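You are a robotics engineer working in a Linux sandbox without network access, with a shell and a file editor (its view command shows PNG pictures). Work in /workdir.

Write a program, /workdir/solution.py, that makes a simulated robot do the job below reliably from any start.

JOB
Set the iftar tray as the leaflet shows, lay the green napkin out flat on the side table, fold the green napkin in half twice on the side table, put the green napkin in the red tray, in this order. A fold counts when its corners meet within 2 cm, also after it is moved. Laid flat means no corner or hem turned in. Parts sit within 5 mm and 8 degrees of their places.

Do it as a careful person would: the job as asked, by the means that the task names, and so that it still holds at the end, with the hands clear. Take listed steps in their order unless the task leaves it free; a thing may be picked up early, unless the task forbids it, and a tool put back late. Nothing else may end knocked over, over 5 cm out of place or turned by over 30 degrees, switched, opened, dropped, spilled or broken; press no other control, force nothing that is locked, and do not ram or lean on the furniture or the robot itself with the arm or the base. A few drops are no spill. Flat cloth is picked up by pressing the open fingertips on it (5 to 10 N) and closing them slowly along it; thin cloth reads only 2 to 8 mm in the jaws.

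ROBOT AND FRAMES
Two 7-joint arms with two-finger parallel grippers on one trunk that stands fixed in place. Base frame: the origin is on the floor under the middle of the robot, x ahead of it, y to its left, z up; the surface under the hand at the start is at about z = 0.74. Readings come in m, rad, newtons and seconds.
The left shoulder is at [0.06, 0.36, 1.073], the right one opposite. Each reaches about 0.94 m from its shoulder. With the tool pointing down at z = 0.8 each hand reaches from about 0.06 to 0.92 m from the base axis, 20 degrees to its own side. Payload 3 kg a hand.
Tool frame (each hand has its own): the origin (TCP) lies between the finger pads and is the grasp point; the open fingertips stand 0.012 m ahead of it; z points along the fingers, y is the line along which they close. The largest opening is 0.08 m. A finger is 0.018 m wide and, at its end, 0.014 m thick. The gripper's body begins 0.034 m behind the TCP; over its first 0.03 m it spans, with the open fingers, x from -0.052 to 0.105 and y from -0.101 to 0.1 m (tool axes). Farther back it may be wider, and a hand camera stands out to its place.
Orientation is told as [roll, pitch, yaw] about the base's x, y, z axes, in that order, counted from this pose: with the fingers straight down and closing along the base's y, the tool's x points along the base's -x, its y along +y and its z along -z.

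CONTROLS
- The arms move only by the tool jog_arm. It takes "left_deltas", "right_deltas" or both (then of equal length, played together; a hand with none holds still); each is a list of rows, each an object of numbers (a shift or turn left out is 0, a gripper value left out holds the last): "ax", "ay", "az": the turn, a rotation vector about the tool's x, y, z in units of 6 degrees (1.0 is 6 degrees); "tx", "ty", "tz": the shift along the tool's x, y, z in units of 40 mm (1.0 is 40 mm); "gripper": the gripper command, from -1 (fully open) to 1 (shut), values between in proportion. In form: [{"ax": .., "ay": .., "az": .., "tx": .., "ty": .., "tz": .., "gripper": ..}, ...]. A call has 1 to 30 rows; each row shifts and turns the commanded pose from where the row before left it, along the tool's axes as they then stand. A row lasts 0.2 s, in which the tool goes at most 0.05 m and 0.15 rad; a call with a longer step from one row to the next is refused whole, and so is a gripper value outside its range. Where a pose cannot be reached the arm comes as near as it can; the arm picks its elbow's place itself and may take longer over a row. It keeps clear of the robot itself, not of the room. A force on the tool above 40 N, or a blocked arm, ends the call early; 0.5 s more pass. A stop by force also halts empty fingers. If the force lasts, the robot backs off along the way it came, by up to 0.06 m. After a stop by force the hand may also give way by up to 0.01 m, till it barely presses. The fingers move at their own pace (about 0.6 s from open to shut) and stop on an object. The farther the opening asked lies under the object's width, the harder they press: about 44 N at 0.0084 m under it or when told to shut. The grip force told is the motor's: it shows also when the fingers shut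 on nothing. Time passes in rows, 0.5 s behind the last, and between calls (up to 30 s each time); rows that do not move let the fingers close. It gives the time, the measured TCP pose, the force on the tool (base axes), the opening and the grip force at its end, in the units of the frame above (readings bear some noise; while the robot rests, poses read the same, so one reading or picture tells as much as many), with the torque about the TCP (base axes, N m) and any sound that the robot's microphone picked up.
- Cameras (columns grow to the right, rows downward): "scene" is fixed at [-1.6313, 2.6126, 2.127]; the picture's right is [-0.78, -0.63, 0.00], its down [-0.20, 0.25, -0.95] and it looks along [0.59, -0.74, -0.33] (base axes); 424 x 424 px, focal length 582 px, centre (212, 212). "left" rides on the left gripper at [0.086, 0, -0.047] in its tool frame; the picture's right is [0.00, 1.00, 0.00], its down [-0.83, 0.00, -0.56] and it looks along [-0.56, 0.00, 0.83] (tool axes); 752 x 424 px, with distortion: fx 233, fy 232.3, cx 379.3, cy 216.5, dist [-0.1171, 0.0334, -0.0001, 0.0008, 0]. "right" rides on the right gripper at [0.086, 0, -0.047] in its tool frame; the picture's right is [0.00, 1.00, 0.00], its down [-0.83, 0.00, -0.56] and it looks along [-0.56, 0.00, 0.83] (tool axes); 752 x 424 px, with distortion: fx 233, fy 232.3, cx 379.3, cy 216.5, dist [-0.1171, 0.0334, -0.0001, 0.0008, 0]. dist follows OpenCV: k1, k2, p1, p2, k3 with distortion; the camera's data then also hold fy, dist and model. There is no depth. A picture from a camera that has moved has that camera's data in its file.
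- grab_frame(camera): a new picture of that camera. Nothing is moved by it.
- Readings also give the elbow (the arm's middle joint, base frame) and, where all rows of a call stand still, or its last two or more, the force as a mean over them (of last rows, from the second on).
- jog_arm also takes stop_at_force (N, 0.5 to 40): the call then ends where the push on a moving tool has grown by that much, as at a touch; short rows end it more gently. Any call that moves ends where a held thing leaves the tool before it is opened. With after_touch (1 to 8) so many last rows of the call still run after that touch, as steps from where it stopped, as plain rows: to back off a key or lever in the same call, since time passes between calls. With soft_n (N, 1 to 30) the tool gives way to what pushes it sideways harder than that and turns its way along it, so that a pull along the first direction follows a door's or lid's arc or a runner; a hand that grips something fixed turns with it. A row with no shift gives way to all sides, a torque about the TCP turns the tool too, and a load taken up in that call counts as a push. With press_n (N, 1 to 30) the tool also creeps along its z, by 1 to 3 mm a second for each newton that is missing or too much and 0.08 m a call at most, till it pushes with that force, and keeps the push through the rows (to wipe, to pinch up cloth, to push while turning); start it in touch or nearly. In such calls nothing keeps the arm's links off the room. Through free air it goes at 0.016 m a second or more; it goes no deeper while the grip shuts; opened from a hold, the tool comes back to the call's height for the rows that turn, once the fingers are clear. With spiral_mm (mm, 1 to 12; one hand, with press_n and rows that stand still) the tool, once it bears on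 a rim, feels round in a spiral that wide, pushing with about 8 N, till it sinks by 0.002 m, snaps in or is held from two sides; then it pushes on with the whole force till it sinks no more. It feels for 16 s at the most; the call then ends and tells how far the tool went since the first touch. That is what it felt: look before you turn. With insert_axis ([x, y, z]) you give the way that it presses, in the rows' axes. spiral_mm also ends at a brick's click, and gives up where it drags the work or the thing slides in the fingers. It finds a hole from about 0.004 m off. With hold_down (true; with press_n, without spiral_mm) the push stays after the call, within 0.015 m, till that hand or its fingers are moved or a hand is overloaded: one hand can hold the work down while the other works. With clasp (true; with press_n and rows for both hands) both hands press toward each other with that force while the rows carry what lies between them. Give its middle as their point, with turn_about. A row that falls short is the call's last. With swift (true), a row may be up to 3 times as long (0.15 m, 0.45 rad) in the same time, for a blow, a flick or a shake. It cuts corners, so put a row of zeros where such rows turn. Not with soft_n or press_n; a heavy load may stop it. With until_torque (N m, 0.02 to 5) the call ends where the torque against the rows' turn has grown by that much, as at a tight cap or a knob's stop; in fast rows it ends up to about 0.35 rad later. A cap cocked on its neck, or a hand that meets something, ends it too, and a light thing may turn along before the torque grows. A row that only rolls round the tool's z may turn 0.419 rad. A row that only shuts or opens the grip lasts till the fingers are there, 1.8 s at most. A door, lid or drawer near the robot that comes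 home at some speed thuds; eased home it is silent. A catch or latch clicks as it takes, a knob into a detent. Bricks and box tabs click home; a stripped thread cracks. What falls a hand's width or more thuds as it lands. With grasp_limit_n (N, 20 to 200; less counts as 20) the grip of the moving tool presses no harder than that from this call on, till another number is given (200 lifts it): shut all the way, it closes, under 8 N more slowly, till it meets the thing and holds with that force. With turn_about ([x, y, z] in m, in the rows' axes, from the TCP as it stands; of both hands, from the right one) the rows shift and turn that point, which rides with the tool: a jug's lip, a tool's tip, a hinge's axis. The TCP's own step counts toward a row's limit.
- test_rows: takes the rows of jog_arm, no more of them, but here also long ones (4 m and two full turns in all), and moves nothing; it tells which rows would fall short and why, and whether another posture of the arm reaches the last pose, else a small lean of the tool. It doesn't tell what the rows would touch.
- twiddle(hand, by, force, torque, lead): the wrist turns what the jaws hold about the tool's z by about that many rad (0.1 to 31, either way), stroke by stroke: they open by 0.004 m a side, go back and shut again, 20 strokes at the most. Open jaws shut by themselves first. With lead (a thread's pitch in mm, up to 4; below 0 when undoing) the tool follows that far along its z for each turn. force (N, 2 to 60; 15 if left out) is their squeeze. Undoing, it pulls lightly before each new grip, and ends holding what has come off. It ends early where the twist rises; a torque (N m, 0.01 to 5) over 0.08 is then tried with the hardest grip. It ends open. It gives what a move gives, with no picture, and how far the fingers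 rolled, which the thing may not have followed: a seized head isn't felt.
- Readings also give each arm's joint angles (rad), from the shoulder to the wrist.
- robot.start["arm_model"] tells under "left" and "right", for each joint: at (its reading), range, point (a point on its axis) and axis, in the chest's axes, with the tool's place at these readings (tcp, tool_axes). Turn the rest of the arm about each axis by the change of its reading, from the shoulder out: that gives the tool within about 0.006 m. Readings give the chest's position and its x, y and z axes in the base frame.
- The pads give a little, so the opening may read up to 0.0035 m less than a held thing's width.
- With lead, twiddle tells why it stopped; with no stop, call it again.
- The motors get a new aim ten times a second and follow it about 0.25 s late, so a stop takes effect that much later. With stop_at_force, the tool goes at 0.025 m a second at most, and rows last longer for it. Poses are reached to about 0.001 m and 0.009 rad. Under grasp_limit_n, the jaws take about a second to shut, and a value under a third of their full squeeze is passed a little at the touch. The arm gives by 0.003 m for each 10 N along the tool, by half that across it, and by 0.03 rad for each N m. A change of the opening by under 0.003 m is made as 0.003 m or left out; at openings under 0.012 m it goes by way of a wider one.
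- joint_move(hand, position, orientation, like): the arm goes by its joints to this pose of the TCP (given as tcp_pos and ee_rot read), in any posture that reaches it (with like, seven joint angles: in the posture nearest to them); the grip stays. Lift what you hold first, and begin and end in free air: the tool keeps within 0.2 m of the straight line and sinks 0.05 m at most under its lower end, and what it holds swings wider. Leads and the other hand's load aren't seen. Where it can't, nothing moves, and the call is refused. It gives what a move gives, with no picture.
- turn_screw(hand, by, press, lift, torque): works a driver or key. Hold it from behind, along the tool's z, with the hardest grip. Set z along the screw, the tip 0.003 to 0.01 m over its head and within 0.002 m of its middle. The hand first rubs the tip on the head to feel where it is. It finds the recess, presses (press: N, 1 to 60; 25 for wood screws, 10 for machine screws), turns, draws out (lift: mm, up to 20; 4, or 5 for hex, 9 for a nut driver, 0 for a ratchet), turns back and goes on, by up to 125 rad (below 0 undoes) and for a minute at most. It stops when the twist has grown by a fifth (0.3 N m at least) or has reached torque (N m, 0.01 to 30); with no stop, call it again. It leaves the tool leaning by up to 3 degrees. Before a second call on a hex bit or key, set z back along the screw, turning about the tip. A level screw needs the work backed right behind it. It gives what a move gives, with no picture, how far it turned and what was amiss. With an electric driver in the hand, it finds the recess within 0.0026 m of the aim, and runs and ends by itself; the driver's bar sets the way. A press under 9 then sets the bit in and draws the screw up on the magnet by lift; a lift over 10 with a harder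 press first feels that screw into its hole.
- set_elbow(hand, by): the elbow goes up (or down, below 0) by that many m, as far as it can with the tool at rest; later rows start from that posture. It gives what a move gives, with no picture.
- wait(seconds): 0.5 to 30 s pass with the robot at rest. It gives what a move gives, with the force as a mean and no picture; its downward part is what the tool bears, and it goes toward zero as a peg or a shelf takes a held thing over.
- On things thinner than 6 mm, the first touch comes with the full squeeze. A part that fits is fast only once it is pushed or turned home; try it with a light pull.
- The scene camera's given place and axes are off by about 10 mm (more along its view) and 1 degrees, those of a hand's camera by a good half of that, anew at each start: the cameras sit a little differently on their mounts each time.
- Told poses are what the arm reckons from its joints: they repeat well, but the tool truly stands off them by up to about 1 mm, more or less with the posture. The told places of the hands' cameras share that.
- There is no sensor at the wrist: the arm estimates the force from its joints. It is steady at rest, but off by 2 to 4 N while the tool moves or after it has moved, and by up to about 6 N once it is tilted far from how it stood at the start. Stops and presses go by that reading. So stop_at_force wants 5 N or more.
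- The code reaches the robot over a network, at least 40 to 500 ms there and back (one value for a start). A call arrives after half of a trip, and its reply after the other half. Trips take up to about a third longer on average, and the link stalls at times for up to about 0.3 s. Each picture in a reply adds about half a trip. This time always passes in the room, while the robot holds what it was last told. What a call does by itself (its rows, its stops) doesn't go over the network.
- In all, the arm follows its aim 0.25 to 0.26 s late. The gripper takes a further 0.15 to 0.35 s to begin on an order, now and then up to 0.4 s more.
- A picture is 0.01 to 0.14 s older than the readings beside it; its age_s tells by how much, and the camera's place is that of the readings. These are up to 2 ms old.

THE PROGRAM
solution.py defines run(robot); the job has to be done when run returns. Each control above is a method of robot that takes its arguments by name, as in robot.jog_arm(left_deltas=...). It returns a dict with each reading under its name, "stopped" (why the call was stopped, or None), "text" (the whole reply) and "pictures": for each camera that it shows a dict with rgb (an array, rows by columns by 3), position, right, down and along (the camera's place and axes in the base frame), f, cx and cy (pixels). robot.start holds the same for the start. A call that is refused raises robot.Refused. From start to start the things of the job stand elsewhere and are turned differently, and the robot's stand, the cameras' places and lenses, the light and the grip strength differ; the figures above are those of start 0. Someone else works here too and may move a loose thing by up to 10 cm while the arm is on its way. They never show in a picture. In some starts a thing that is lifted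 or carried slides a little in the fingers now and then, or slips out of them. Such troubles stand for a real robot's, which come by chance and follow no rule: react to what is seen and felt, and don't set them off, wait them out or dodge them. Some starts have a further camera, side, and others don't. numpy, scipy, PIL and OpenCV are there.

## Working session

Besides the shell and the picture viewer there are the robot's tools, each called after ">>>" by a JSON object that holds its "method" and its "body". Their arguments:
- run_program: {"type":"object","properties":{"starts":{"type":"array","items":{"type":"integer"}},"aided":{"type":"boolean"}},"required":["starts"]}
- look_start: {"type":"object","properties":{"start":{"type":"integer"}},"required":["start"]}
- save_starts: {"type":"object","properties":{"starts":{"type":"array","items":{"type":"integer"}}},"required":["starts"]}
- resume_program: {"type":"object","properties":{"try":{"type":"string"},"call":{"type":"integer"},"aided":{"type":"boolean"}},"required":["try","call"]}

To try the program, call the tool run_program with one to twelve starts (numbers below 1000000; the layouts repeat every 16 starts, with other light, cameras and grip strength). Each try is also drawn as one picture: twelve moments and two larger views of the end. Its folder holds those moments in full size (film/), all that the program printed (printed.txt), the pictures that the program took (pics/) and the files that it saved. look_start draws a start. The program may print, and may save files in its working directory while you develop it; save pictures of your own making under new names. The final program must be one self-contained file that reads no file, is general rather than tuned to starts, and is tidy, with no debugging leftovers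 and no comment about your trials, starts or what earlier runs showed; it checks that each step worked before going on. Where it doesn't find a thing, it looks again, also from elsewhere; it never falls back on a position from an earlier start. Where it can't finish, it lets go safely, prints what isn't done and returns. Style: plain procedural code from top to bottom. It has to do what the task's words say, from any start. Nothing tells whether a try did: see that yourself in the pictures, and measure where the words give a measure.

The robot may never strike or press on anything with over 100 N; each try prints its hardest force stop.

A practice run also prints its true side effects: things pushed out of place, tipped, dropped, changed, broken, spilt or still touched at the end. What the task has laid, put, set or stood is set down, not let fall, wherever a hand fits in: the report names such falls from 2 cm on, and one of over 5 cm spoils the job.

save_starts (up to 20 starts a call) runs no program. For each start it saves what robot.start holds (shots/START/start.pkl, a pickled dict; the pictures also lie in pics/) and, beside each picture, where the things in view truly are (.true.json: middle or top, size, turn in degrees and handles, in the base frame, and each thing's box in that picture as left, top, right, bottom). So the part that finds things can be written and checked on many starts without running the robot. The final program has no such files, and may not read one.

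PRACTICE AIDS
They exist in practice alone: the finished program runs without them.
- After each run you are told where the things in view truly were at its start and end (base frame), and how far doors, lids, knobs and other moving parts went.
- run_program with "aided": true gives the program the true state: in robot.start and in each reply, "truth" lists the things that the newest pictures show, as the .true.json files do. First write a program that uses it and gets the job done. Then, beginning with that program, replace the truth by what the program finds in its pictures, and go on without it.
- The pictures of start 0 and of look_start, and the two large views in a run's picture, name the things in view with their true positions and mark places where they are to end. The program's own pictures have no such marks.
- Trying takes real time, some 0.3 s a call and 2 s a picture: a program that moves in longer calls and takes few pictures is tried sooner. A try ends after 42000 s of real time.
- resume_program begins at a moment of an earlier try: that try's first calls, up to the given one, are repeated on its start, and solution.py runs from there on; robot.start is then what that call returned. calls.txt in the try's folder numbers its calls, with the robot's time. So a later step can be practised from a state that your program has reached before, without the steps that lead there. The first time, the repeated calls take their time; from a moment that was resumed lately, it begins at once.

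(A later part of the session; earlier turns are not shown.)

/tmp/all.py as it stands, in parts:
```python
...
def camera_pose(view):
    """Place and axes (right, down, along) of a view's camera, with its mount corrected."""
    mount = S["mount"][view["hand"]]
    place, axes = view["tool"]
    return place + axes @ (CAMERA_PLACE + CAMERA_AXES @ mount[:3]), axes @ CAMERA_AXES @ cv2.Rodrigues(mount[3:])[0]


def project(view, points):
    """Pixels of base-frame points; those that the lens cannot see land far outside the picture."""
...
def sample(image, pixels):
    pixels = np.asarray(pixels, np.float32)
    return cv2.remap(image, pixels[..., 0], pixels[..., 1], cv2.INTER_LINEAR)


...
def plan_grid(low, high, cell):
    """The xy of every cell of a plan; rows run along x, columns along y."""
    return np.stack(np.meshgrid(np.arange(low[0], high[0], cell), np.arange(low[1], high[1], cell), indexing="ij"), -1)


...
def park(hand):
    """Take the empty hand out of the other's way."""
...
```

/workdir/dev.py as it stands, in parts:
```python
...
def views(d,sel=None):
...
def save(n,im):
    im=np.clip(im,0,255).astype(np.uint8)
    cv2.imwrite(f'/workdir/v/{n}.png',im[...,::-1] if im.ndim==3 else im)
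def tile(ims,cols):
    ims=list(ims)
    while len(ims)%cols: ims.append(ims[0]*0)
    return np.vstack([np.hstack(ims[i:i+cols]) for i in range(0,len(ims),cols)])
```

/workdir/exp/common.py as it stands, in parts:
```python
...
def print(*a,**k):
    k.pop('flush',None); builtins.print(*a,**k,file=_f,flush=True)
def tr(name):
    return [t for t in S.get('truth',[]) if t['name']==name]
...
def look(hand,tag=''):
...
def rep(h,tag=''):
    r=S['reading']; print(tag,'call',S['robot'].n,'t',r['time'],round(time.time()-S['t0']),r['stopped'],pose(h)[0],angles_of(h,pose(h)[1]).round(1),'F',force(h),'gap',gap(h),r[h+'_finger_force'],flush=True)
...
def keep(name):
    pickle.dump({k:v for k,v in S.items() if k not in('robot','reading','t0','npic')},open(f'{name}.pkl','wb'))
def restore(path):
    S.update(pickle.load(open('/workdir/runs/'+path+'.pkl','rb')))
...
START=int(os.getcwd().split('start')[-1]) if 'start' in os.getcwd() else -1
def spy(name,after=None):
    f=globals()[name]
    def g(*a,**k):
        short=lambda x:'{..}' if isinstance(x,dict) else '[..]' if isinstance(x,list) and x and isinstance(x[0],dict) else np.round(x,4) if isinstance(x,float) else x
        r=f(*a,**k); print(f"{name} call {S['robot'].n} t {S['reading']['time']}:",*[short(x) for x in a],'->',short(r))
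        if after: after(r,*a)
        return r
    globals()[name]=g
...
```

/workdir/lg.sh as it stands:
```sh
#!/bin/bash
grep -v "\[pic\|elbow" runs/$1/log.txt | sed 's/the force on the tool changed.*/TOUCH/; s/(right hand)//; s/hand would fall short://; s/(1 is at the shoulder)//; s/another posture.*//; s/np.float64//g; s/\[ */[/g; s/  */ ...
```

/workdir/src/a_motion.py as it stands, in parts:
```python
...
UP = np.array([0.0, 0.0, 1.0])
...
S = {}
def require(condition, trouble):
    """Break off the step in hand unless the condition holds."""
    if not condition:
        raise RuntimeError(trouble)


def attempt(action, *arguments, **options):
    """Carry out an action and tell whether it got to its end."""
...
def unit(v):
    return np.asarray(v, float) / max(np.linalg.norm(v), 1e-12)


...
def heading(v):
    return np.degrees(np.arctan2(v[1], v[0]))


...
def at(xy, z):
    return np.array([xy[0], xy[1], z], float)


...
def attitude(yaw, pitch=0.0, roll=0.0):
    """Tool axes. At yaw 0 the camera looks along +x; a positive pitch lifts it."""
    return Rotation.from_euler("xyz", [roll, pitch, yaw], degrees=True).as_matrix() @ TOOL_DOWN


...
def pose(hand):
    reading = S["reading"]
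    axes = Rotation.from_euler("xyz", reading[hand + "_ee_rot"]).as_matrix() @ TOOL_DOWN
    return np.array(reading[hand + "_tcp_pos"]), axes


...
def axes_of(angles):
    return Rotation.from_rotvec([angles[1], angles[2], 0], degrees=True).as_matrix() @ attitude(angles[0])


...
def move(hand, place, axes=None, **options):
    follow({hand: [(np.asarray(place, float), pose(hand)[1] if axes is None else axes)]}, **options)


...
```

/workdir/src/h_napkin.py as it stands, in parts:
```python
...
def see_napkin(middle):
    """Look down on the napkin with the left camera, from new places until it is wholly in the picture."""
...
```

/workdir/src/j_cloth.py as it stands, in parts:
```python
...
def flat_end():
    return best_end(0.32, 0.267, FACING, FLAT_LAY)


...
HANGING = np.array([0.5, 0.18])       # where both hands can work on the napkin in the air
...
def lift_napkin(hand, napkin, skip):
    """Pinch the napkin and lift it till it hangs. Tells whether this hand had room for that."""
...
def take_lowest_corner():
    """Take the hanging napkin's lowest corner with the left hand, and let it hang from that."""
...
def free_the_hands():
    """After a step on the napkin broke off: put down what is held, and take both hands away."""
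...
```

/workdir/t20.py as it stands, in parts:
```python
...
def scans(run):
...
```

```bash
cd /workdir; cat exp/common.py exp/e24.py; cat src/b_camera.py; cat dev.py
```

```text
import pickle, time, builtins, sys, traceback
np.set_printoptions(precision=4,suppress=True,linewidth=200)
cv2.setNumThreads(1)
_f=open('log.txt','w'); _p=open('log.pkl','wb')
def print(*a,**k):
    k.pop('flush',None); builtins.print(*a,**k,file=_f,flush=True)
def tr(name):
    return [t for t in S.get('truth',[]) if t['name']==name]
def _truth(r):
    if r.get('truth'):
        names={t['name'] for t in r['truth']}
        S['truth']=[t for t in S.get('truth',[]) if t['name'] not in names]+r['truth']
def look(hand,tag=''):
    r=S['robot'].grab_frame(camera=hand); _truth(r)
    v=dict(r['pictures'][hand],hand=hand,tool=pose(hand),gap=gap(hand))
    S['npic']=S.get('npic',-1)+1
    who='/'.join(f.name for f in traceback.extract_stack()[:-1] if f.name in globals() and f.name not in('run','main','_run'))
    pickle.dump(dict(v,rgb=cv2.imencode('.png',v['rgb'])[1],truth=r.get('truth'),poses={h:pose(h) for h in HANDS},tag=tag or who,n=S['npic'],mount={h:m.copy() for h,m in S['mount'].items()},state={k:S[k] for k in ('tray','leaflet','table','board','wall') if k in S}),_p); _p.flush()
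    print(f"  [pic {S['npic']} {hand} call {S['robot'].n} t {S['reading']['time']} {who}]")
    v['n']=S['npic']
    return v
def rep(h,tag=''):
    r=S['reading']; print(tag,'call',S['robot'].n,'t',r['time'],round(time.time()-S['t0']),r['stopped'],pose(h)[0],angles_of(h,pose(h)[1]).round(1),'F',force(h),'gap',gap(h),r[h+'_finger_force'],flush=True)
def nap():
    n=tr('green napkin')[0]; print('   napkin',n['own_corners'],n['lies_open'],n['top_z']); return np.array(n['own_corners']),np.array(n['centre'])
def keep(name):
    pickle.dump({k:v for k,v in S.items() if k not in('robot','reading','t0','npic')},open(f'{name}.pkl','wb'))
def restore(path):
    S.update(pickle.load(open('/workdir/runs/'+path+'.pkl','rb')))
class Wrap:
    def __init__(s,r): s.r=r; s.n=0
    def __getattr__(s,k):
        a=getattr(s.r,k)
        if k in('start','Refused'): return a
        def f(**kw):
            s.n+=1; r=a(**kw); _truth(r)
            extra=[l for l in r['text'].split('\n') if not l.startswith(('time','left_','right_','chest','head pan','taken','left joints','right joints','stops so far'))]
            if extra and 'every row is in reach' not in r['text']: print('    !',s.n,k,' | '.join(extra)[:300])
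            if 'right_elbow' in r and r['right_elbow'][1]<min(-0.47,S.get('elb',0)-0.01): S['elb']=r['right_elbow'][1]; print('    elbow',s.n,r['right_elbow'],[f.name for f in traceback.extract_stack()][-6:-2])
            return r
        return f
_run=globals().get('run')
def run(robot):
    robot=Wrap(robot)
    S.update(robot=robot,reading=robot.start,truth=robot.start.get('truth',[]),t0=time.time(),mount={h:np.zeros(6) for h in HANDS},obstacles={},wall=-1.0,table=(0.0,1.0),held=None,loose=[],set=[])
    try: (globals().get('main') or _run)(robot)
    except Exception as e: print("EXC",repr(e),[(f.name,f.lineno) for f in traceback.extract_tb(e.__traceback__)][1:])
_TRAYS=np.array([[.552,-.247],[.529,-.245],[.491,-.283],[.422,-.032],[.424,-.219],[.45,-.042],[.49,-.126],[.411,-.118],[.537,-.228],[.464,.047],[.423,-.036],[.448,-.175],[.42,-.087],[.542,-.252],[.447,-.12],[.434,-.162]])
def layout():
    c=[t for t in tr('red tray') if 'centre' in t][0]['centre']; return int(np.linalg.norm(_TRAYS-c[:2],axis=1).argmin())
import os
START=int(os.getcwd().split('start')[-1]) if 'start' in os.getcwd() else -1
def spy(name,after=None):
    f=globals()[name]
    def g(*a,**k):
        short=lambda x:'{..}' if isinstance(x,dict) else '[..]' if isinstance(x,list) and x and isinstance(x[0],dict) else np.round(x,4) if isinstance(x,float) else x
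        r=f(*a,**k); print(f"{name} call {S['robot'].n} t {S['reading']['time']}:",*[short(x) for x in a],'->',short(r))
        if after: after(r,*a)
        return r
    globals()[name]=g
def true_room():
    T=[t for t in tr('red tray') if 'centre' in t][0]; note_tray(np.r_[T['centre'][:2],T['yaw']])
    L=tr('iftar tray leaflet')[0]; note_leaflet(np.r_[placed(np.r_[L['centre'][:2],L['yaw']],[0,-0.096]),L['yaw']])
    tb=tr('side table')[0]['top']; S['table']=(tb[0]-0.409,tb[1]+0.6185); S['wall']=tb[1]-0.61
RUNNO=int(os.path.basename(os.getcwd())[:3]) if 'start' in os.getcwd() else -1
def seen(n,*a):
    F,sd,ms=rectangle_of(n); print('   area',round(n['area']/0.09,3),n['whole'],F.round(3),(sd*1000).round(),(ms*1000).round())
    if tr('green napkin'):
        C,c=nap(); print('   dist',sorted(int(1000*np.linalg.norm(a-b)) for a,b in itertools.combinations(C,2)))
def rel(r,*a):
    if tr('green napkin'):
        C=np.array(tr('green napkin')[0]['own_corners']); print('   rel',((C-pose('left')[0])@turn(UP,angles_of('left',pose('left')[1])[0])*1000).round().astype(int).tolist())
def spy_cloth():
    spy('see_napkin',seen); spy('pinch',lambda r,P,*a:[rep(h,'   ') for h in P]); spy('lowest_tip',lambda *a:tr('green napkin') and nap()); spy('wing_in',rel)
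    spy('shut_on_cloth',lambda r,h:rep(h,'   '))
    for n in ('lift_napkin','take_lowest_corner','take_side_corner','lay_flat','fold_once','fold_again','draw_into_tray','free_the_hands'): spy(n,lambda *a,n=n:keep(n+str(S['robot'].n)))
def jts(tag=''):
    print('   joints',tag,*[np.round(S['reading'][h+'_joint angles'],2) for h in HANDS],*[np.round(S['reading'][h+'_elbow'],2) for h in HANDS])
def held(way,tag=''):
    C=np.array(tr('green napkin')[0]['own_corners']); m=(pose('left')[0]+pose('right')[0])/2
    L=np.column_stack([(C-m)[:,:2]@way,(C-m)[:,:2]@left_of(way),C[:,2]-TABLE_Z])
    print('  ',tag,'call',S['robot'].n,'h',int(1000*(m[2]-TABLE_Z)),(L*1000).round().astype(int).tolist(),'top',tr('green napkin')[0]['top_z'],[gap(h) for h in HANDS])
NAME={'cover':'glass cover','bowl':'date bowl','coaster':'steel coaster','date':'date','glass':'tea glass'}
MID={'cover':0.0075,'bowl':-0.0125,'coaster':-0.008,'date':0,'glass':-0.044}
def show(p):
    k=p['kind']; m=p['centre']+p['axis']*MID[k]; o=f"{k[:4]} {p.get('match',0):.2f} {m.round(3)} "
    if not tr(NAME[k]): return o+f"{tilt_of(p):.0f}"
    T=min(tr(NAME[k]),key=lambda t:np.linalg.norm(m-t['centre']))
    return o+f"e{np.round((m-T['centre'])*1000).astype(int)} {tilt_of(p):.0f}/{T['tilt']}"+(f" y{wrap(heading(p['axis'])-T['yaw']-(90 if k=='glass' else 0),180):.0f}" if k=='date' or tilt_of(p)>60 else '')
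def tray_truth():
    T=[t for t in tr('red tray') if 'centre' in t]
    if not T: return
    F=np.r_[T[0]['centre'][:2],T[0]['yaw']]; o=[]
    for k in NAME:
        for t in tr(NAME[k]):
            e=(within(F,t['centre'][:2])-(BOWL_RING if k in('bowl','date') else GLASS_RING))*1000
            if abs(e).max()<60: o.append(f"{k[:4]} {e.round(1)} z{t['centre'][2]} t{t['tilt']}"+(f" y{wrap(t['yaw']-F[2]-90,180):.0f}" if k=='date' else ''))
    print('TRUE',' | '.join(o))
def wrapf(name,after):
    f=globals()[name]
    def g(*a,**k):
        r=f(*a,**k); after(r,*a); return r
    g.__name__=name; globals()[name]=g
def slim(name):
    cut=lambda p:dict(p,views=[{k:x for k,x in v.items() if k not in('lines','clear','yellowness')} for v in p.get('views',[])[:3]])
    pickle.dump(dict({k:v for k,v in S.items() if k not in('robot','reading','t0','npic')},loose=[cut(p) for p in S['loose']],set=[dict(p,views=[]) for p in S['set']]),open(f'{name}.pkl','wb'))
def spy_elbow():
    wrapf('elbow_keeps_off_wall',lambda r,rows:r or print('   ELBOW NO',S['robot'].n,len(rows),np.round(S['reading']['right_joint angles'],2),[f.name for f in traceback.extract_stack()][-7:-3]))
    wrapf('swing_to',lambda *a:jts('swung'))
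def spy_tray():
    spy_elbow()
    def ref(r,views,*a):
        who=traceback.extract_stack()[-3].name
        if who not in('find_parts','measured','<genexpr>'): print('   fit',who,len(views),show(r))
    wrapf('refine',ref); wrapf('measured',ref)
    wrapf('survey',lambda *a:print('survey',' | '.join(show(p) for p in S['loose'])))
    wrapf('set_fingers',lambda r,h,*a:rep(h,'   fingers'))
    wrapf('set_next_part',lambda *a:(print('SET',len(S['set']),'call',S['robot'].n),tray_truth(),slim('set'+str(S['robot'].n))))
    wrapf('look_round',lambda *a:(print('room',S['robot'].n,S['tray'],S['table'],S['wall'],[(t['top'][0]-.409,t['top'][1]+.6185) for t in tr('side table')[:1]],[(t['centre'],t['yaw']) for t in tr('red tray') if 'centre' in t]),slim('room')))
def seen(n,*a):
    F,sd,ms=rectangle_of(n); o=f"   area {n['area']/0.09:.3f} {int(n['whole'])} {F.round(3)} {(sd*1000).round()} {(ms*1000).round()} blunt {1000*bluntness(n):.0f} flat {int(lies_flat(n))} folded {int(lies_folded(n))}"
    if tr('green napkin'):
        t=tr('green napkin')[0]; C=np.array(t['own_corners']); o+=f" TRUE open {t['lies_open']} top {t['top_z']} dist {sorted(int(1000*np.linalg.norm(a-b)) for a,b in itertools.combinations(C,2))}"
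    print(o); slim('nap'+str(S['robot'].n))
def spy_cloth():
    spy('see_napkin',seen); spy('pinch',lambda r,P,*a:[rep(h,'   ') for h in P]); spy('lowest_tip',lambda *a:tr('green napkin') and nap()); spy('wing_in',rel)
    spy('shut_on_cloth',lambda r,h:rep(h,'   '))
    for n in ('lift_napkin','take_lowest_corner','take_side_corner','lay_flat','fold_once','fold_again','slide_over_edge','take_crease','put_in_tray','free_the_hands'): spy(n,lambda *a:(jts(),tr('green napkin') and nap()))
class Enough(Exception): pass
def main(robot):
    global spread,put_back,free_the_hands
    spy_tray(); spy_cloth(); s0=spread; p0=put_back; f0=free_the_hands; count={'s':0,'p':0,'f':0}
    def limit(k,n):
        count[k]+=1
        if count[k]>n: raise Enough
    def spread(*a): limit('s',3); s0(*a)
    def put_back(): limit('p',5); p0()
    def free_the_hands(): limit('f',5); f0()
    real=S['robot']; truth=S['truth']
    class Keep(dict): pass
    _go()
    tray_truth()
def _go():
    done=set()
    if any(attempt(look_round) for _ in range(3)) and set_tray():
        done.add(SET); see_to_napkin(done)
        for hand in HANDS: attempt(park,hand)
    print('DONE',done)


# ---------------------------------------------------------------- cameras

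# A hand's camera in its tool frame, as built; the true mount is measured at each start.
CAMERA_PLACE = np.array([0.086, 0.0, -0.047])
CAMERA_AXES = np.array([[0.0, 1.0, 0.0], [-0.827, 0.0, -0.5622], [-0.5622, 0.0, 0.827]]).T


def look(hand):
    """A new picture of this hand's camera, with the pose and opening that the hand had."""
    picture = S["robot"].grab_frame(camera=hand)["pictures"][hand]
    return dict(picture, hand=hand, tool=pose(hand), gap=gap(hand))


def camera_pose(view):
    """Place and axes (right, down, along) of a view's camera, with its mount corrected."""
    mount = S["mount"][view["hand"]]
    place, axes = view["tool"]
    return place + axes @ (CAMERA_PLACE + CAMERA_AXES @ mount[:3]), axes @ CAMERA_AXES @ cv2.Rodrigues(mount[3:])[0]


def project(view, points):
    """Pixels of base-frame points; those that the lens cannot see land far outside the picture."""
    place, axes = camera_pose(view)
    local = (np.asarray(points) - place) @ axes
    depth = np.maximum(local[..., 2], 1e-6)
    x, y = np.clip(local[..., 0] / depth, -3, 3), np.clip(local[..., 1] / depth, -3, 3)
    k1, k2, p1, p2, k3 = view["dist"]
    r2 = x * x + y * y
    radial = 1 + r2 * (k1 + r2 * (k2 + r2 * k3))
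    return np.stack([view["f"] * (x * radial + 2 * p1 * x * y + p2 * (r2 + 2 * x * x)) + view["cx"] - 0.5,
                     view["fy"] * (y * radial + 2 * p2 * x * y + p1 * (r2 + 2 * y * y)) + view["cy"] - 0.5], -1)


def rays(view, pixels):
    """The camera's place and the unit directions in which it sees the pixels."""
    place, axes = camera_pose(view)
    lens = np.array([[view["f"], 0, view["cx"] - 0.5], [0, view["fy"], view["cy"] - 0.5], [0, 0, 1]])
    flat = cv2.undistortPointsIter(np.array(pixels, float).reshape(-1, 1, 2), lens, np.array(view["dist"], float),
                                   None, None, (cv2.TERM_CRITERIA_COUNT, 25, 0))[:, 0]
    ways = np.column_stack([flat, np.ones(len(flat))]) @ axes.T
    return place, ways / np.linalg.norm(ways, axis=1, keepdims=True)


def on_plane(view, pixels, z):
    place, ways = rays(view, pixels)
    return place[:2] + ways[:, :2] * ((z - place[2]) / np.minimum(ways[:, 2], -1e-3))[:, None]


def sample(image, pixels):
    pixels = np.asarray(pixels, np.float32)
    return cv2.remap(image, pixels[..., 0], pixels[..., 1], cv2.INTER_LINEAR)


def box_corners(xs, ys, zs):
    return np.array([[x, y, z] for x in xs for y in ys for z in zs])


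def clear_pixels(view):
    """1 where the picture shows the room, 0 where the hand's own fingers and body may hide it."""
    if "clear" not in view:
        clear = np.zeros(view["rgb"].shape[:2], np.uint8)
        clear[2:-2, 2:-2] = 1
        place, axes = view["tool"]
        half = view["gap"] / 2
        parts = [box_corners([0.0, 0.035], np.linspace(-0.1, 0.1, 9), [-0.032, -0.06])]
        for side in (-1, 1):
            pad = box_corners([-0.011, 0.011], side * (half + np.array([-0.003, 0.017])), [-0.012, 0.014])
            root = box_corners([-0.013, 0.013], side * (half + np.array([-0.003, 0.031])), [-0.03, -0.06])
            parts += [pad, np.vstack([pad[::2], root])]
        for part in parts:
            cv2.fillConvexPoly(clear, cv2.convexHull(project(view, place + part @ axes.T).astype(np.int32)), 0)
        view["clear"] = clear
    return view["clear"]


def plan_grid(low, high, cell):
    """The xy of every cell of a plan; rows run along x, columns along y."""
    return np.stack(np.meshgrid(np.arange(low[0], high[0], cell), np.arange(low[1], high[1], cell), indexing="ij"), -1)


def raised(xy, z):
    xy = np.asarray(xy, float)
    return np.concatenate([xy, np.full(xy.shape[:-1] + (1,), z)], -1)


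def plan_of(view, grid, z):
    """The view as seen from straight above at height z, and where it is valid."""
    pixels = project(view, raised(grid, z))
    return sample(view["rgb"], pixels).astype(np.float32), sample(clear_pixels(view), pixels) > 0
import sys,pickle,glob,time
for f in sorted(glob.glob('/workdir/src/*.py')): exec(compile(open(f).read(),f,'exec'))
np.set_printoptions(precision=4,suppress=True,linewidth=200)
PIX=0.0
def views(d,sel=None):
    if not d.startswith(('runs','/')): d='/workdir/runs/'+d
    f=open(f'{d}/log.pkl','rb'); V=[]
    while True:
        try: v=pickle.load(f)
        except Exception: break
        S['mount']=v['mount']
        if sel is None or (sel(v) if callable(sel) else v['n'] in sel):
            v['rgb']=cv2.imdecode(v['rgb'],1); V.append(v); S.update(v['state'])
    S.setdefault('obstacles',{}); S.setdefault('wall',-1.0); S.setdefault('held',None)
    return V
def tru(V,name):
    for v in V:
        t=[t for t in v['truth'] if t['name']==name]
        if t: return t
def save(n,im):
    im=np.clip(im,0,255).astype(np.uint8)
    cv2.imwrite(f'/workdir/v/{n}.png',im[...,::-1] if im.ndim==3 else im)
def tile(ims,cols):
    ims=list(ims)
    while len(ims)%cols: ims.append(ims[0]*0)
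    return np.vstack([np.hstack(ims[i:i+cols]) for i in range(0,len(ims),cols)])
```

```bash
cd /workdir; cat t20.py; ls runs | grep 086 | tr '\n' ' '; ls runs/086_start62; nproc; python3 t20.py 086_start62 0
```

```text
from dev import *
def scans(run):
    V=views(run,lambda v:'turn_and_watch' in v['tag']); out=[]
    for i in range(0,len(V)-11,12):
        W=[];cs=[]
        for v in V[i:i+12]:
            P,A=v['poses']['left']; R=turn(UP,-angles_of('left',A)[0]); clear_pixels(v)
            W.append(dict(v,tool=(R@(v['tool'][0]-P),R@v['tool'][1])))
            cs.append((np.array(tru([v],'green napkin')[0]['own_corners'])-P)@R.T if tru([v],'green napkin') else cs[-1])
        out.append((W,cs))
    return out
def sheet(W,cs,sc=1.5):
    ims=[]
    for v,c in zip(W,cs):
        m=cv2.convertScaleAbs(v['rgb'],alpha=1.3); m=cv2.resize(m,None,fx=sc,fy=sc)
        for p in project(v,c): cv2.circle(m,(p*sc+.5).astype(int).tolist(),3,(255,0,0),-1)
        cv2.drawContours(m,cv2.findContours(cv2.resize(cloth_pixels(v),None,fx=sc,fy=sc),0,1)[0],-1,(255,255,0),1)
        ims.append(m[::-1,::-1][int(60*sc):int(390*sc),int(295*sc):int(455*sc)])
    return ims
if __name__=='__main__':
    sc=scans(sys.argv[1]); W,cs=sc[int(sys.argv[2])]; print(len(sc),wing_in(W),cs[-1]); save('a',tile(sheet(W,cs),6))
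086_start48 086_start50 086_start51 086_start53 086_start54 086_start56 086_start57 086_start58 086_start59 086_start60 086_start62 086_start68 calls.txt
film
film.png
log.pkl
log.txt
nap318.pkl
nap412.pkl
nap506.pkl
nap648.pkl
pics
printed.txt
room.pkl
set117.pkl
set141.pkl
set165.pkl
set189.pkl
set214.pkl
set237.pkl
set261.pkl
set285.pkl
set310.pkl
set94.pkl
solution.py
2
4 (np.float64(2.144316419105958), array([-0.0603, -0.0185, -0.2712]), array([ 0.8294, -0.529 , -0.1795])) [[-0.0103  0.0002  0.0121]
 [-0.0269  0.0782 -0.2809]
 [ 0.0204  0.0358 -0.4189]
 [-0.0615 -0.0141 -0.2659]]
```

View /workdir/v/a.png

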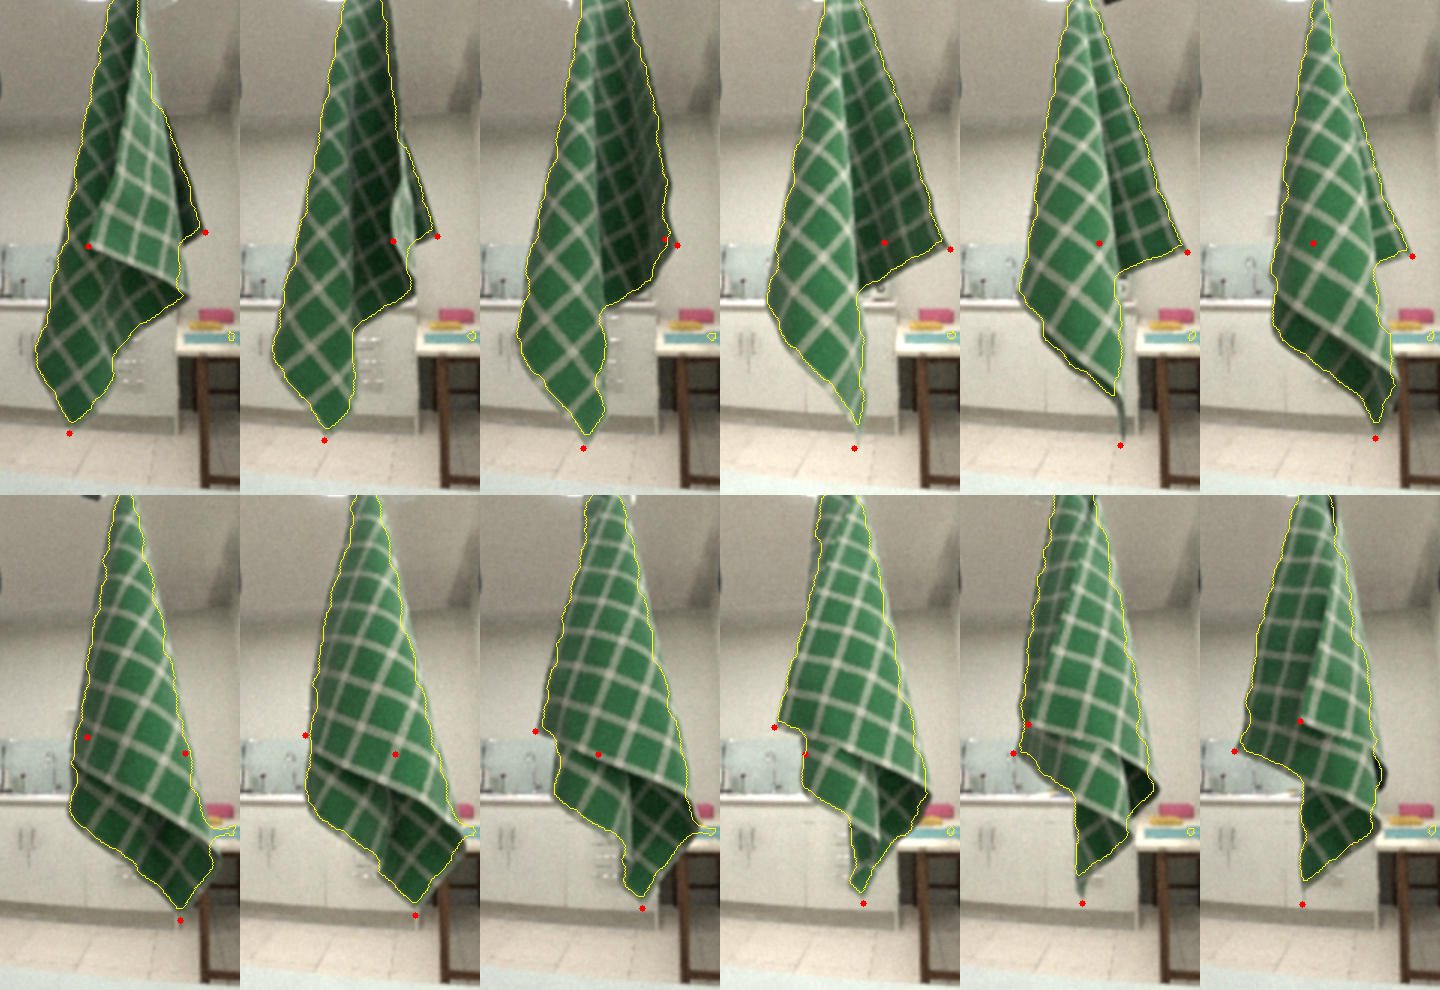

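```bash
cd /workdir; cat nl.sh; ./nl.sh 086_start62 | head -70 | cut -c1-260
```

```text
#!/bin/bash
./lg.sh $1 | awk '/^SET 7|^see_napkin/{p=1} p' | grep -E "area|wing_in|rel |broke|shut_on|EXC|ELBOW|^ ! |DONE|lay_flat|fold_|put_in" | sed 's/A step with the napkin broke off/BROKE/; s/array//g; s/ call / /; s/-> None//; s/\[\.\.\] -> //; s/(\(\([0-9]\.[0-9][0-9]\)[0-9]*\))/\2/; s/{\.\.}//' | cut -c1-${2:-190}
 area 0.359 1 [0.492 0.082 67.671] [260. 180.] [28. 31. 64. 50.] blunt 65 flat 0 folded 0 TRUE open 0.37 top 0.794 dist [76, 128, 145, 189, 198, 256]
shut_on_cloth 351 t 488.4: left -> True
wing_in 392 t 532.0: (2.14, ([-0.0603, -0.0185, -0.2712]), ([0.8294, -0.529 , -0.1795]))
 rel [[-10, 0, 12], [-27, 78, -281], [20, 36, -419], [-61, -14, -266]]
shut_on_cloth 399 t 544.3: right -> True
lay_flat 406 t 562.6: 
 area 0.457 1 [0.437 0.213 -60.668] [408. 173.] [33. 10. 124. 90.] blunt 41 flat 0 folded 0 TRUE open 0.49 top 0.763 dist [107, 155, 220, 282, 290, 434]
shut_on_cloth 445 t 627.2: left -> True
wing_in 486 t 672.0: (1.88, ([-0.0203, -0.0573, -0.271 ]), ([0.8486, 0.38 , -0.3682]))
 rel [[-7, 0, 12], [-4, 63, -283], [6, 25, -420], [-21, -60, -270]]
shut_on_cloth 493 t 683.6: right -> True
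lay_flat 500 t 702.2: 
 area 0.424 1 [0.435 0.2 -64.093] [395. 161.] [41. 26. 90. 72.] blunt 120 flat 0 folded 0 TRUE open 0.44 top 0.764 dist [127, 146, 193, 246, 260, 391]
shut_on_cloth 539 t 765.5: left -> True
wing_in 581 t 811.6: (2.21, ([-0.0455, 0.0857, -0.277 ]), ([0.6792, -0.6895, -0.2515]))
 rel [[-5, 0, 15], [-24, -28, -280], [-35, -14, -422], [-36, 89, -273]]
shut_on_cloth 589 t 831.6: right -> False
wing_in 627 t 861.9: (2.89, ([-0.0415, 0.0859, -0.2785]), ([0.5412, -0.8025, -0.251 ]))
 rel [[-6, 0, 15], [-21, -27, -281], [-32, -16, -423], [-45, 85, -274]]
shut_on_cloth 635 t 881.2: right -> True
lay_flat 642 t 899.0: 
 area 0.858 1 [0.526 0.282 86.906] [299. 297.] [16. 34. 3. 23.] blunt 19 flat 0 folded 0 TRUE open 0.88 top 0.758 dist [262, 278, 307, 307, 389, 425]
EXC Enough() [('main', 2130), ('_go', 2135), ('see_to_napkin', 1967), ('spread', 2125), ('limit', 2124)]
```

```bash
cd /workdir; for s in 48 50 53 56 58 60 62 68; do echo == $s; grep -A2 -E "^shut_on_cloth|^lay_flat" runs/086_start$s/log.txt | grep -vE "pic|^--|joints" | cut -c1-200 | grep -A1 -E "right ->|lay_flat" | grep -v "^--" | sed -E 's/ +/ /g' | head -14; done
```

```text
== 48
shut_on_cloth call 377 t 455.1: right -> True
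 call 377 t 455.1 928 None [0.5535 0.147 1.1249] [99.7 98.3 17. ] F [-0.2 0. 0.8] gap 0.0019 22.9
lay_flat call 384 t 473.0: -> None
 napkin [[0.677, 0.243, 0.741], [0.374, 0.259, 0.742], [0.487, 0.06, 0.741], [0.632, -0.056, 0.741]] 0.84 0.765
shut_on_cloth call 560 t 712.1: right -> True
 call 560 t 712.1 1822 None [0.5197 0.1295 1.0835] [100. 98.5 17.4] F [1.5 0.5 2.8] gap 0.0024 23.4
lay_flat call 567 t 730.7: -> None
 napkin [[0.591, 0.299, 0.741], [0.445, 0.322, 0.764], [0.451, 0.05, 0.742], [0.663, 0.007, 0.741]] 0.68 0.769
== 50
== 53
shut_on_cloth call 366 t 542.8: right -> True
 call 366 t 542.8 1077 None [0.5087 0.1042 1.0817] [99.8 98.6 17. ] F [ 2.7 -2.1 1. ] gap 0.0022 29.8
lay_flat call 373 t 560.1: -> None
 napkin [[0.421, 0.276, 0.742], [0.343, 0.516, 0.778], [0.602, 0.439, 0.741], [0.482, 0.159, 0.741]] 0.7 0.778
shut_on_cloth call 549 t 820.9: right -> True
 call 549 t 820.9 2002 None [0.4442 0.1651 1.0936] [100.2 98.5 17.6] F [ 1.9 -1.7 0.3] gap 0.0016 29.4
lay_flat call 556 t 838.6: -> None
 napkin [[0.586, 0.355, 0.743], [0.647, 0.239, 0.741], [0.343, 0.215, 0.741], [0.319, 0.433, 0.745]] 0.76 0.76
== 56
shut_on_cloth call 376 t 619.7: right -> True
 call 376 t 619.7 1097 None [0.5519 0.1629 1.0837] [99.5 98.7 16.7] F [ 2.1 -3.1 3.8] gap 0.0016 43.3
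lay_flat call 383 t 639.0: -> None
 napkin [[0.643, 0.341, 0.741], [0.338, 0.327, 0.742], [0.356, 0.025, 0.741], [0.661, 0.039, 0.741]] 1.0 0.746
== 58
shut_on_cloth call 421 t 658.7: right -> True
 call 421 t 658.7 1227 None [0.5074 0.1177 1.1111] [99.9 99.1 16.9] F [ 1.7 5.6 -4.6] gap 0.0019 38.3
lay_flat call 428 t 677.3: -> None
 napkin [[0.4, 0.237, 0.743], [0.362, 0.519, 0.747], [0.569, 0.462, 0.741], [0.513, 0.16, 0.741]] 0.71 0.761
shut_on_cloth call 515 t 812.9: right -> True
 call 515 t 812.9 1721 None [0.4402 0.1585 1.1278] [100.2 98.7 17.6] F [ 2. 5.6 -4.8] gap 0.0016 38.3
shut_on_cloth call 610 t 968.8: right -> True
 call 610 t 968.8 2179 None [0.4462 0.1402 1.0915] [99.8 98.4 17.1] F [ 0.8 5.1 -5.8] gap 0.0018 37.8
lay_flat call 617 t 986.5: -> None
 napkin [[0.612, 0.503, 0.741], [0.614, 0.203, 0.742], [0.311, 0.209, 0.741], [0.312, 0.51, 0.741]] 0.98 0.747
== 60
shut_on_cloth call 410 t 584.4: right -> True
 call 410 t 584.4 1444 None [0.5529 0.1637 1.1047] [100.1 98.5 18. ] F [-2.6 -1.6 -0.2] gap 0.0017 31.9
lay_flat call 417 t 601.0: -> None
 napkin [[0.668, 0.166, 0.741], [0.672, 0.471, 0.741], [0.369, 0.434, 0.748], [0.394, 0.166, 0.741]] 0.9 0.761
shut_on_cloth call 505 t 725.8: right -> True
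 call 505 t 725.8 1871 None [0.5483 0.1542 1.1028] [99.7 98.9 17.5] F [-2.6 -2. 0.8] gap 0.0017 32.1
lay_flat call 512 t 742.4: -> None
 napkin [[0.371, 0.165, 0.741], [0.369, 0.466, 0.741], [0.673, 0.47, 0.741], [0.677, 0.165, 0.741]] 0.99 0.747
== 62
shut_on_cloth call 399 t 544.3: right -> True
 call 399 t 544.3 1019 None [0.5224 0.1358 1.1013] [99.9 98.8 17.2] F [-1.7 0.6 -1.8] gap 0.0022 35.6
lay_flat call 406 t 562.6: -> None
 napkin [[0.407, 0.444, 0.752], [0.483, 0.172, 0.741], [0.566, 0.04, 0.741], [0.378, 0.155, 0.757]] 0.49 0.763
shut_on_cloth call 493 t 683.6: right -> True
 call 493 t 683.6 1550 None [0.5407 0.1545 1.0981] [100. 98.7 17.4] F [-0.6 1. -1.8] gap 0.0022 36.4
lay_flat call 500 t 702.2: -> None
 napkin [[0.41, 0.393, 0.741], [0.513, 0.169, 0.742], [0.552, 0.028, 0.743], [0.391, 0.134, 0.758]] 0.44 0.764
shut_on_cloth call 589 t 831.6: right -> False
 call 589 t 831.6 2013 None [0.4999 0.1024 1.0936] [99.7 98.3 17.6] F [-2.2 -0.2 -1.9] gap 0.0 28.1
shut_on_cloth call 635 t 881.2: right -> True
 call 635 t 881.2 2166 None [0.5134 0.1052 1.0927] [100.3 98.5 18.4] F [-1.2 0.3 -1.2] gap 0.0018 35.9
lay_flat call 642 t 899.0: -> None
 napkin [[0.389, 0.438, 0.741], [0.667, 0.425, 0.743], [0.669, 0.118, 0.741], [0.367, 0.176, 0.741]] 0.88 0.758
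== 68
shut_on_cloth call 399 t 508.3: right -> True
 call 399 t 508.3 1029 None [0.5582 0.1525 1.0995] [99.7 98.7 16.6] F [-0.8 -0.7 6.5] gap 0.0018 29.8
lay_flat call 406 t 524.8: -> None
 napkin [[0.724, 0.324, 0.741], [0.42, 0.321, 0.741], [0.427, 0.017, 0.741], [0.732, 0.021, 0.741]] 0.99 0.747
```

```bash
cd /workdir; ls runs/086_start62/film; sed -n '393,410p' runs/086_start62/calls.txt | cut -c1-200
```

```text
00_0s.png
01_44s.png
02_71s.png
03_111s.png
04_162s.png
05_229s.png
06_286s.png
07_396s.png
08_552s.png
09_722s.png
10_802s.png
11_908s.png
393 536.2 s test_rows
394 538.8 s jog_arm
395 539.0 s test_rows
396 540.6 s jog_arm
397 540.8 s test_rows
398 542.4 s jog_arm
399 544.3 s jog_arm
400 544.9 s test_rows
401 551.5 s jog_arm
402 551.7 s test_rows
403 558.0 s jog_arm
404 559.5 s jog_arm
405 559.6 s test_rows
406 562.6 s jog_arm
407 564.2 s joint_move
408 564.5 s test_rows
409 568.4 s jog_arm
410 568.5 s test_rows
```

```bash
cd /workdir; cat > t28.py <<'E'
from t20 import *
def front(v,w=0.075,lo=-0.15,hi=0.02,cell=0.0008):
    c=camera_pose(v)[0]; d=unit(at(-c,0)); r=np.cross(d,UP)
    g=plan_grid([-hi,-w],[-lo,w],cell); P=g[...,1:]*r-g[...,:1]*UP
    m=cv2.convertScaleAbs(sample(v['rgb'],project(v,P)),alpha=1.4)
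    cv2.putText(m,f"{heading(c):.0f}",(2,12),0,0.45,(255,0,0),1); return m
if __name__=='__main__':
    ims=[]
    for r,k in [a.split('.') for a in sys.argv[1:]]:
        W,cs=scans('086_start'+r)[int(k)]; row=[front(v) for v in W[::2]+W[-1:]]; cv2.putText(row[0],r+'.'+k,(2,30),0,0.5,(255,255,0),1); ims+=row
    save('a',tile(ims,7))
E
python3 t28.py 62.0 56.0 68.0 60.0 50.0
```

```text
(no output)
```

View /workdir/v/a.png

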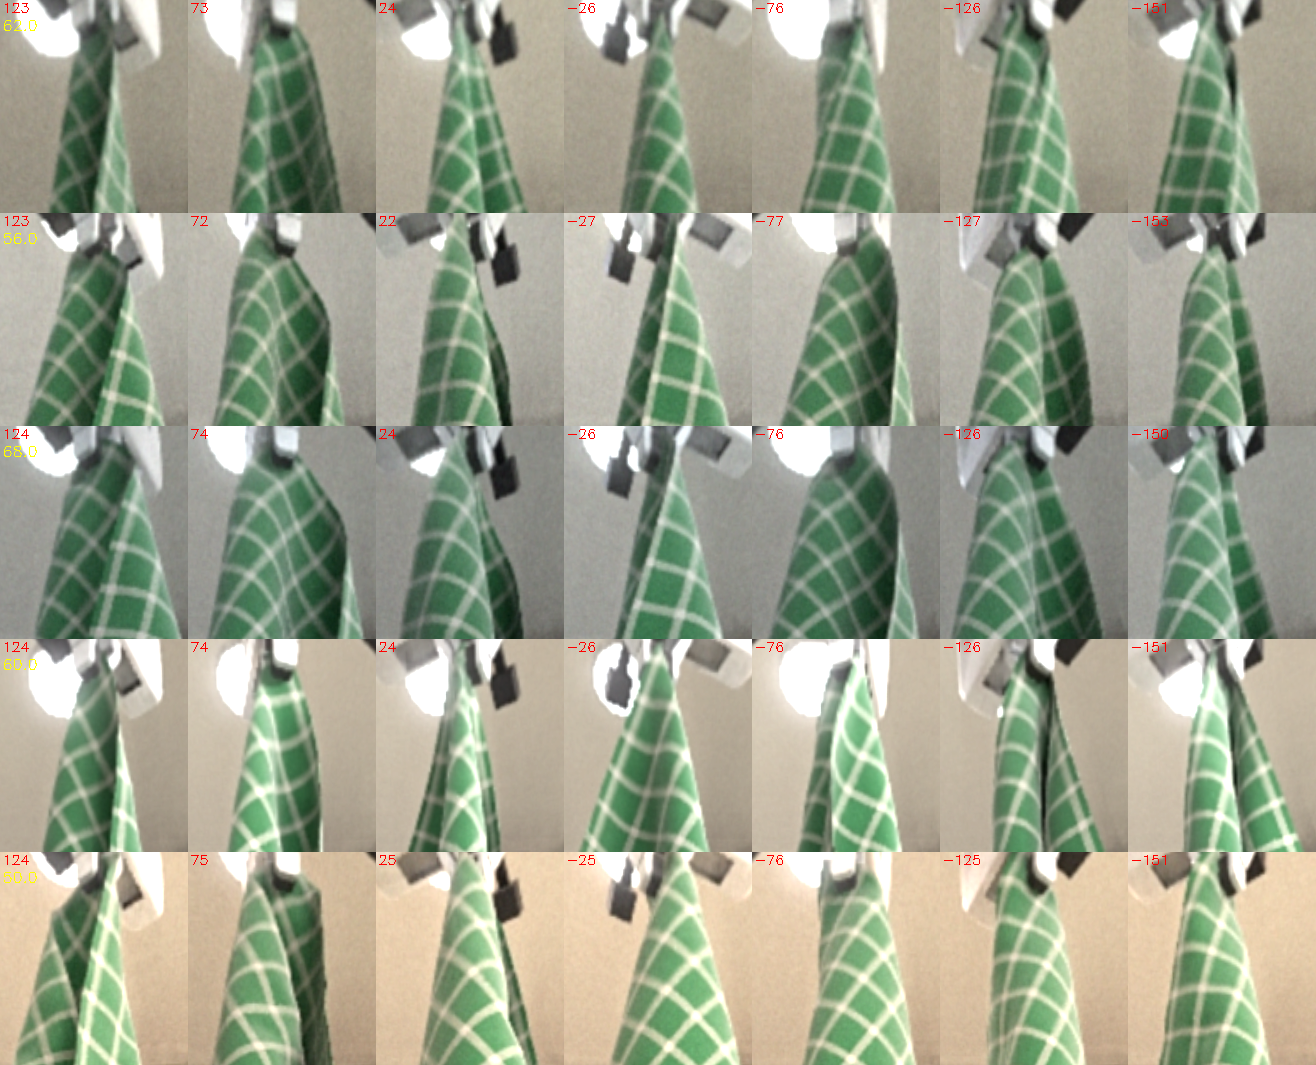

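```bash
cd /workdir; cat > t29.py <<'E'
from t28 import *
import re
ims=[]
for r in (48,50,51,53,56,58,60,62,68):
    L=open(f'runs/086_start{r}/log.txt').read()
    ev=re.findall(r'(shut_on_cloth call (\d+).*left -> True\n.*gap (\S+))|(wing_in call (\d+).*?float64\((\d\.\d))|(lay_flat call.*\n.*\]\] (\S+))',L)
    print(r,[(e[2] or e[5] or 'L'+e[7]) for e in ev])
    for k,(W,cs) in enumerate(scans(f'086_start{r}')):
        a=[front(W[i],0.05,-0.11,0.02) for i in (1,8)]; cv2.putText(a[0],f'{r}.{k}',(2,30),0,0.5,(255,255,0),1); ims.append(np.hstack(a+[a[0][:,:4]*0]))
save('a',tile(ims,6))
E
python3 t29.py
```

```text
48 ['0.0019', '1.6', '0.0019', '1.2', '0.0019', '1.8']
50 ['0.0018', '0.9']
51 ['0.0017', '1.4', '1.0']
53 ['0.0018', '1.9', '0.0018', '1.2', '0.0018', '1.5']
56 ['0.0016', '2.1', '0.003']
58 ['0.0018', '1.5', '0.0016', '1.4', '0.0018', '1.9', '0.0029']
60 ['0.0017', '3.0', '0.0017', '1.7', '0.0017', '2.0', '0.0032']
62 ['0.0018', '2.1', '0.0018', '1.8', '0.0018', '2.2', '2.8']
68 ['0.0018', '2.0', '0.0031']
```

View /workdir/v/a.png

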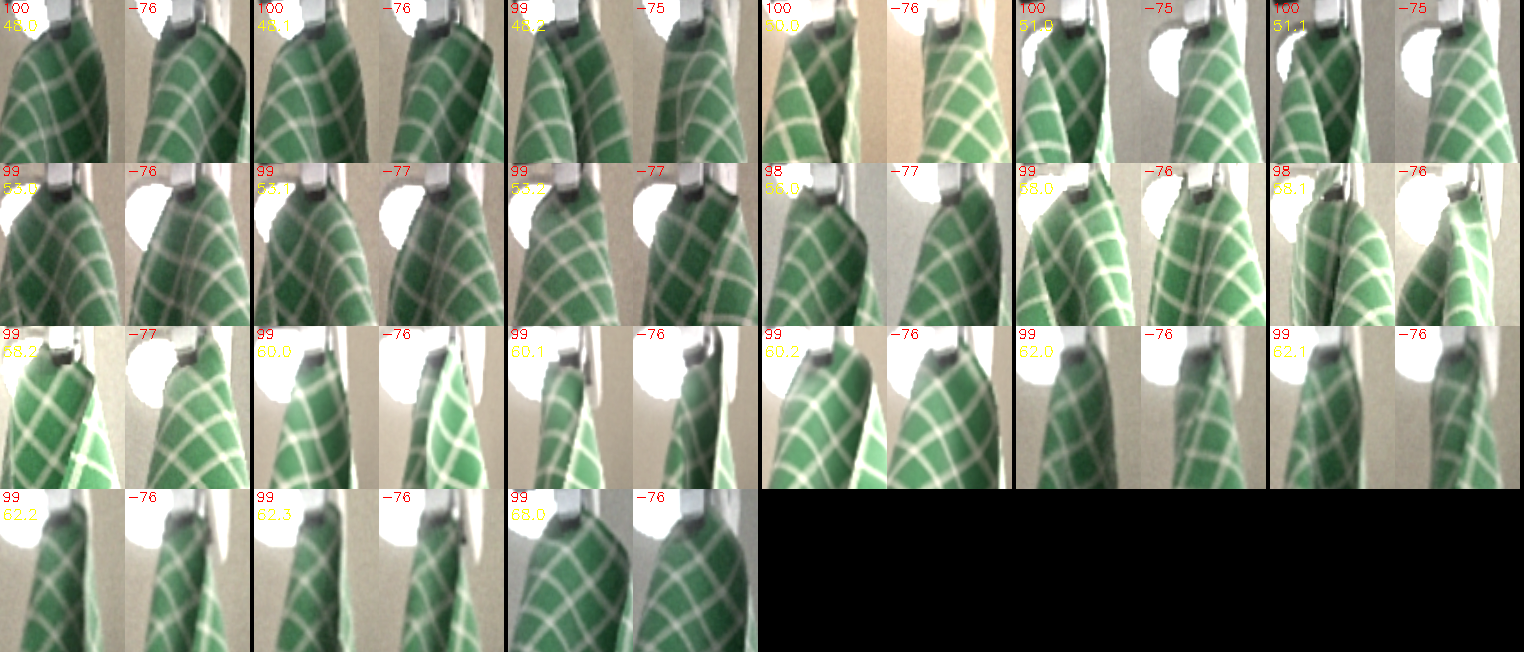

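```bash
cd /workdir
cat > exp/e25.py <<'E'
def corners_rel():
    C=np.array(tr('green napkin')[0]['own_corners'])-pose('left')[0]
    i=np.linalg.norm(C,axis=1).argmin(); return np.roll(C,-i,0)
def hang():
    restore(f'086_start{START}/room'); S['obstacles'].pop('parts',None)
    move("left", [0.45, pose("left")[0][1] + 0.2, 1.07]); park('right')
    for k in range(3):
        try:
            n=see_napkin(flat_end()+[0.13,-0.05]); require(lift_napkin('right',n,k),'no room'); take_lowest_corner(); return True
        except RuntimeError as e: print('broke',e); free_the_hands(); park('right')
def main(robot):
    spy('shut_on_cloth',lambda r,h:rep(h,'   '))
    if not hang(): return
    keep('hung'); print('HUNG',robot.n)
    top=at(HANGING,1.45)
    move('right',at(HANGING+[0.01,-0.1],0.98),attitude(100,-115))
    for a in ([0,0,0],[0,-45,0],[0,-75,0],[-30,-75,0],[30,-75,0],[0,-40,0],[0,0,0],[0,45,0],[0,0,0],[0,0,-45],[0,0,45],[0,0,0]):
        if attempt(follow,{'left':[(top,axes_of(a))]*8}):
            look('right',str(a)); print(a,robot.n,(corners_rel()*1000).round().astype(int).tolist())
E
./build.sh e25; cat build.sh
```

```text
#!/bin/sh
cd /workdir; cat src/*.py exp/common.py exp/$1.py > solution.py; python3 -m py_compile solution.py
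```

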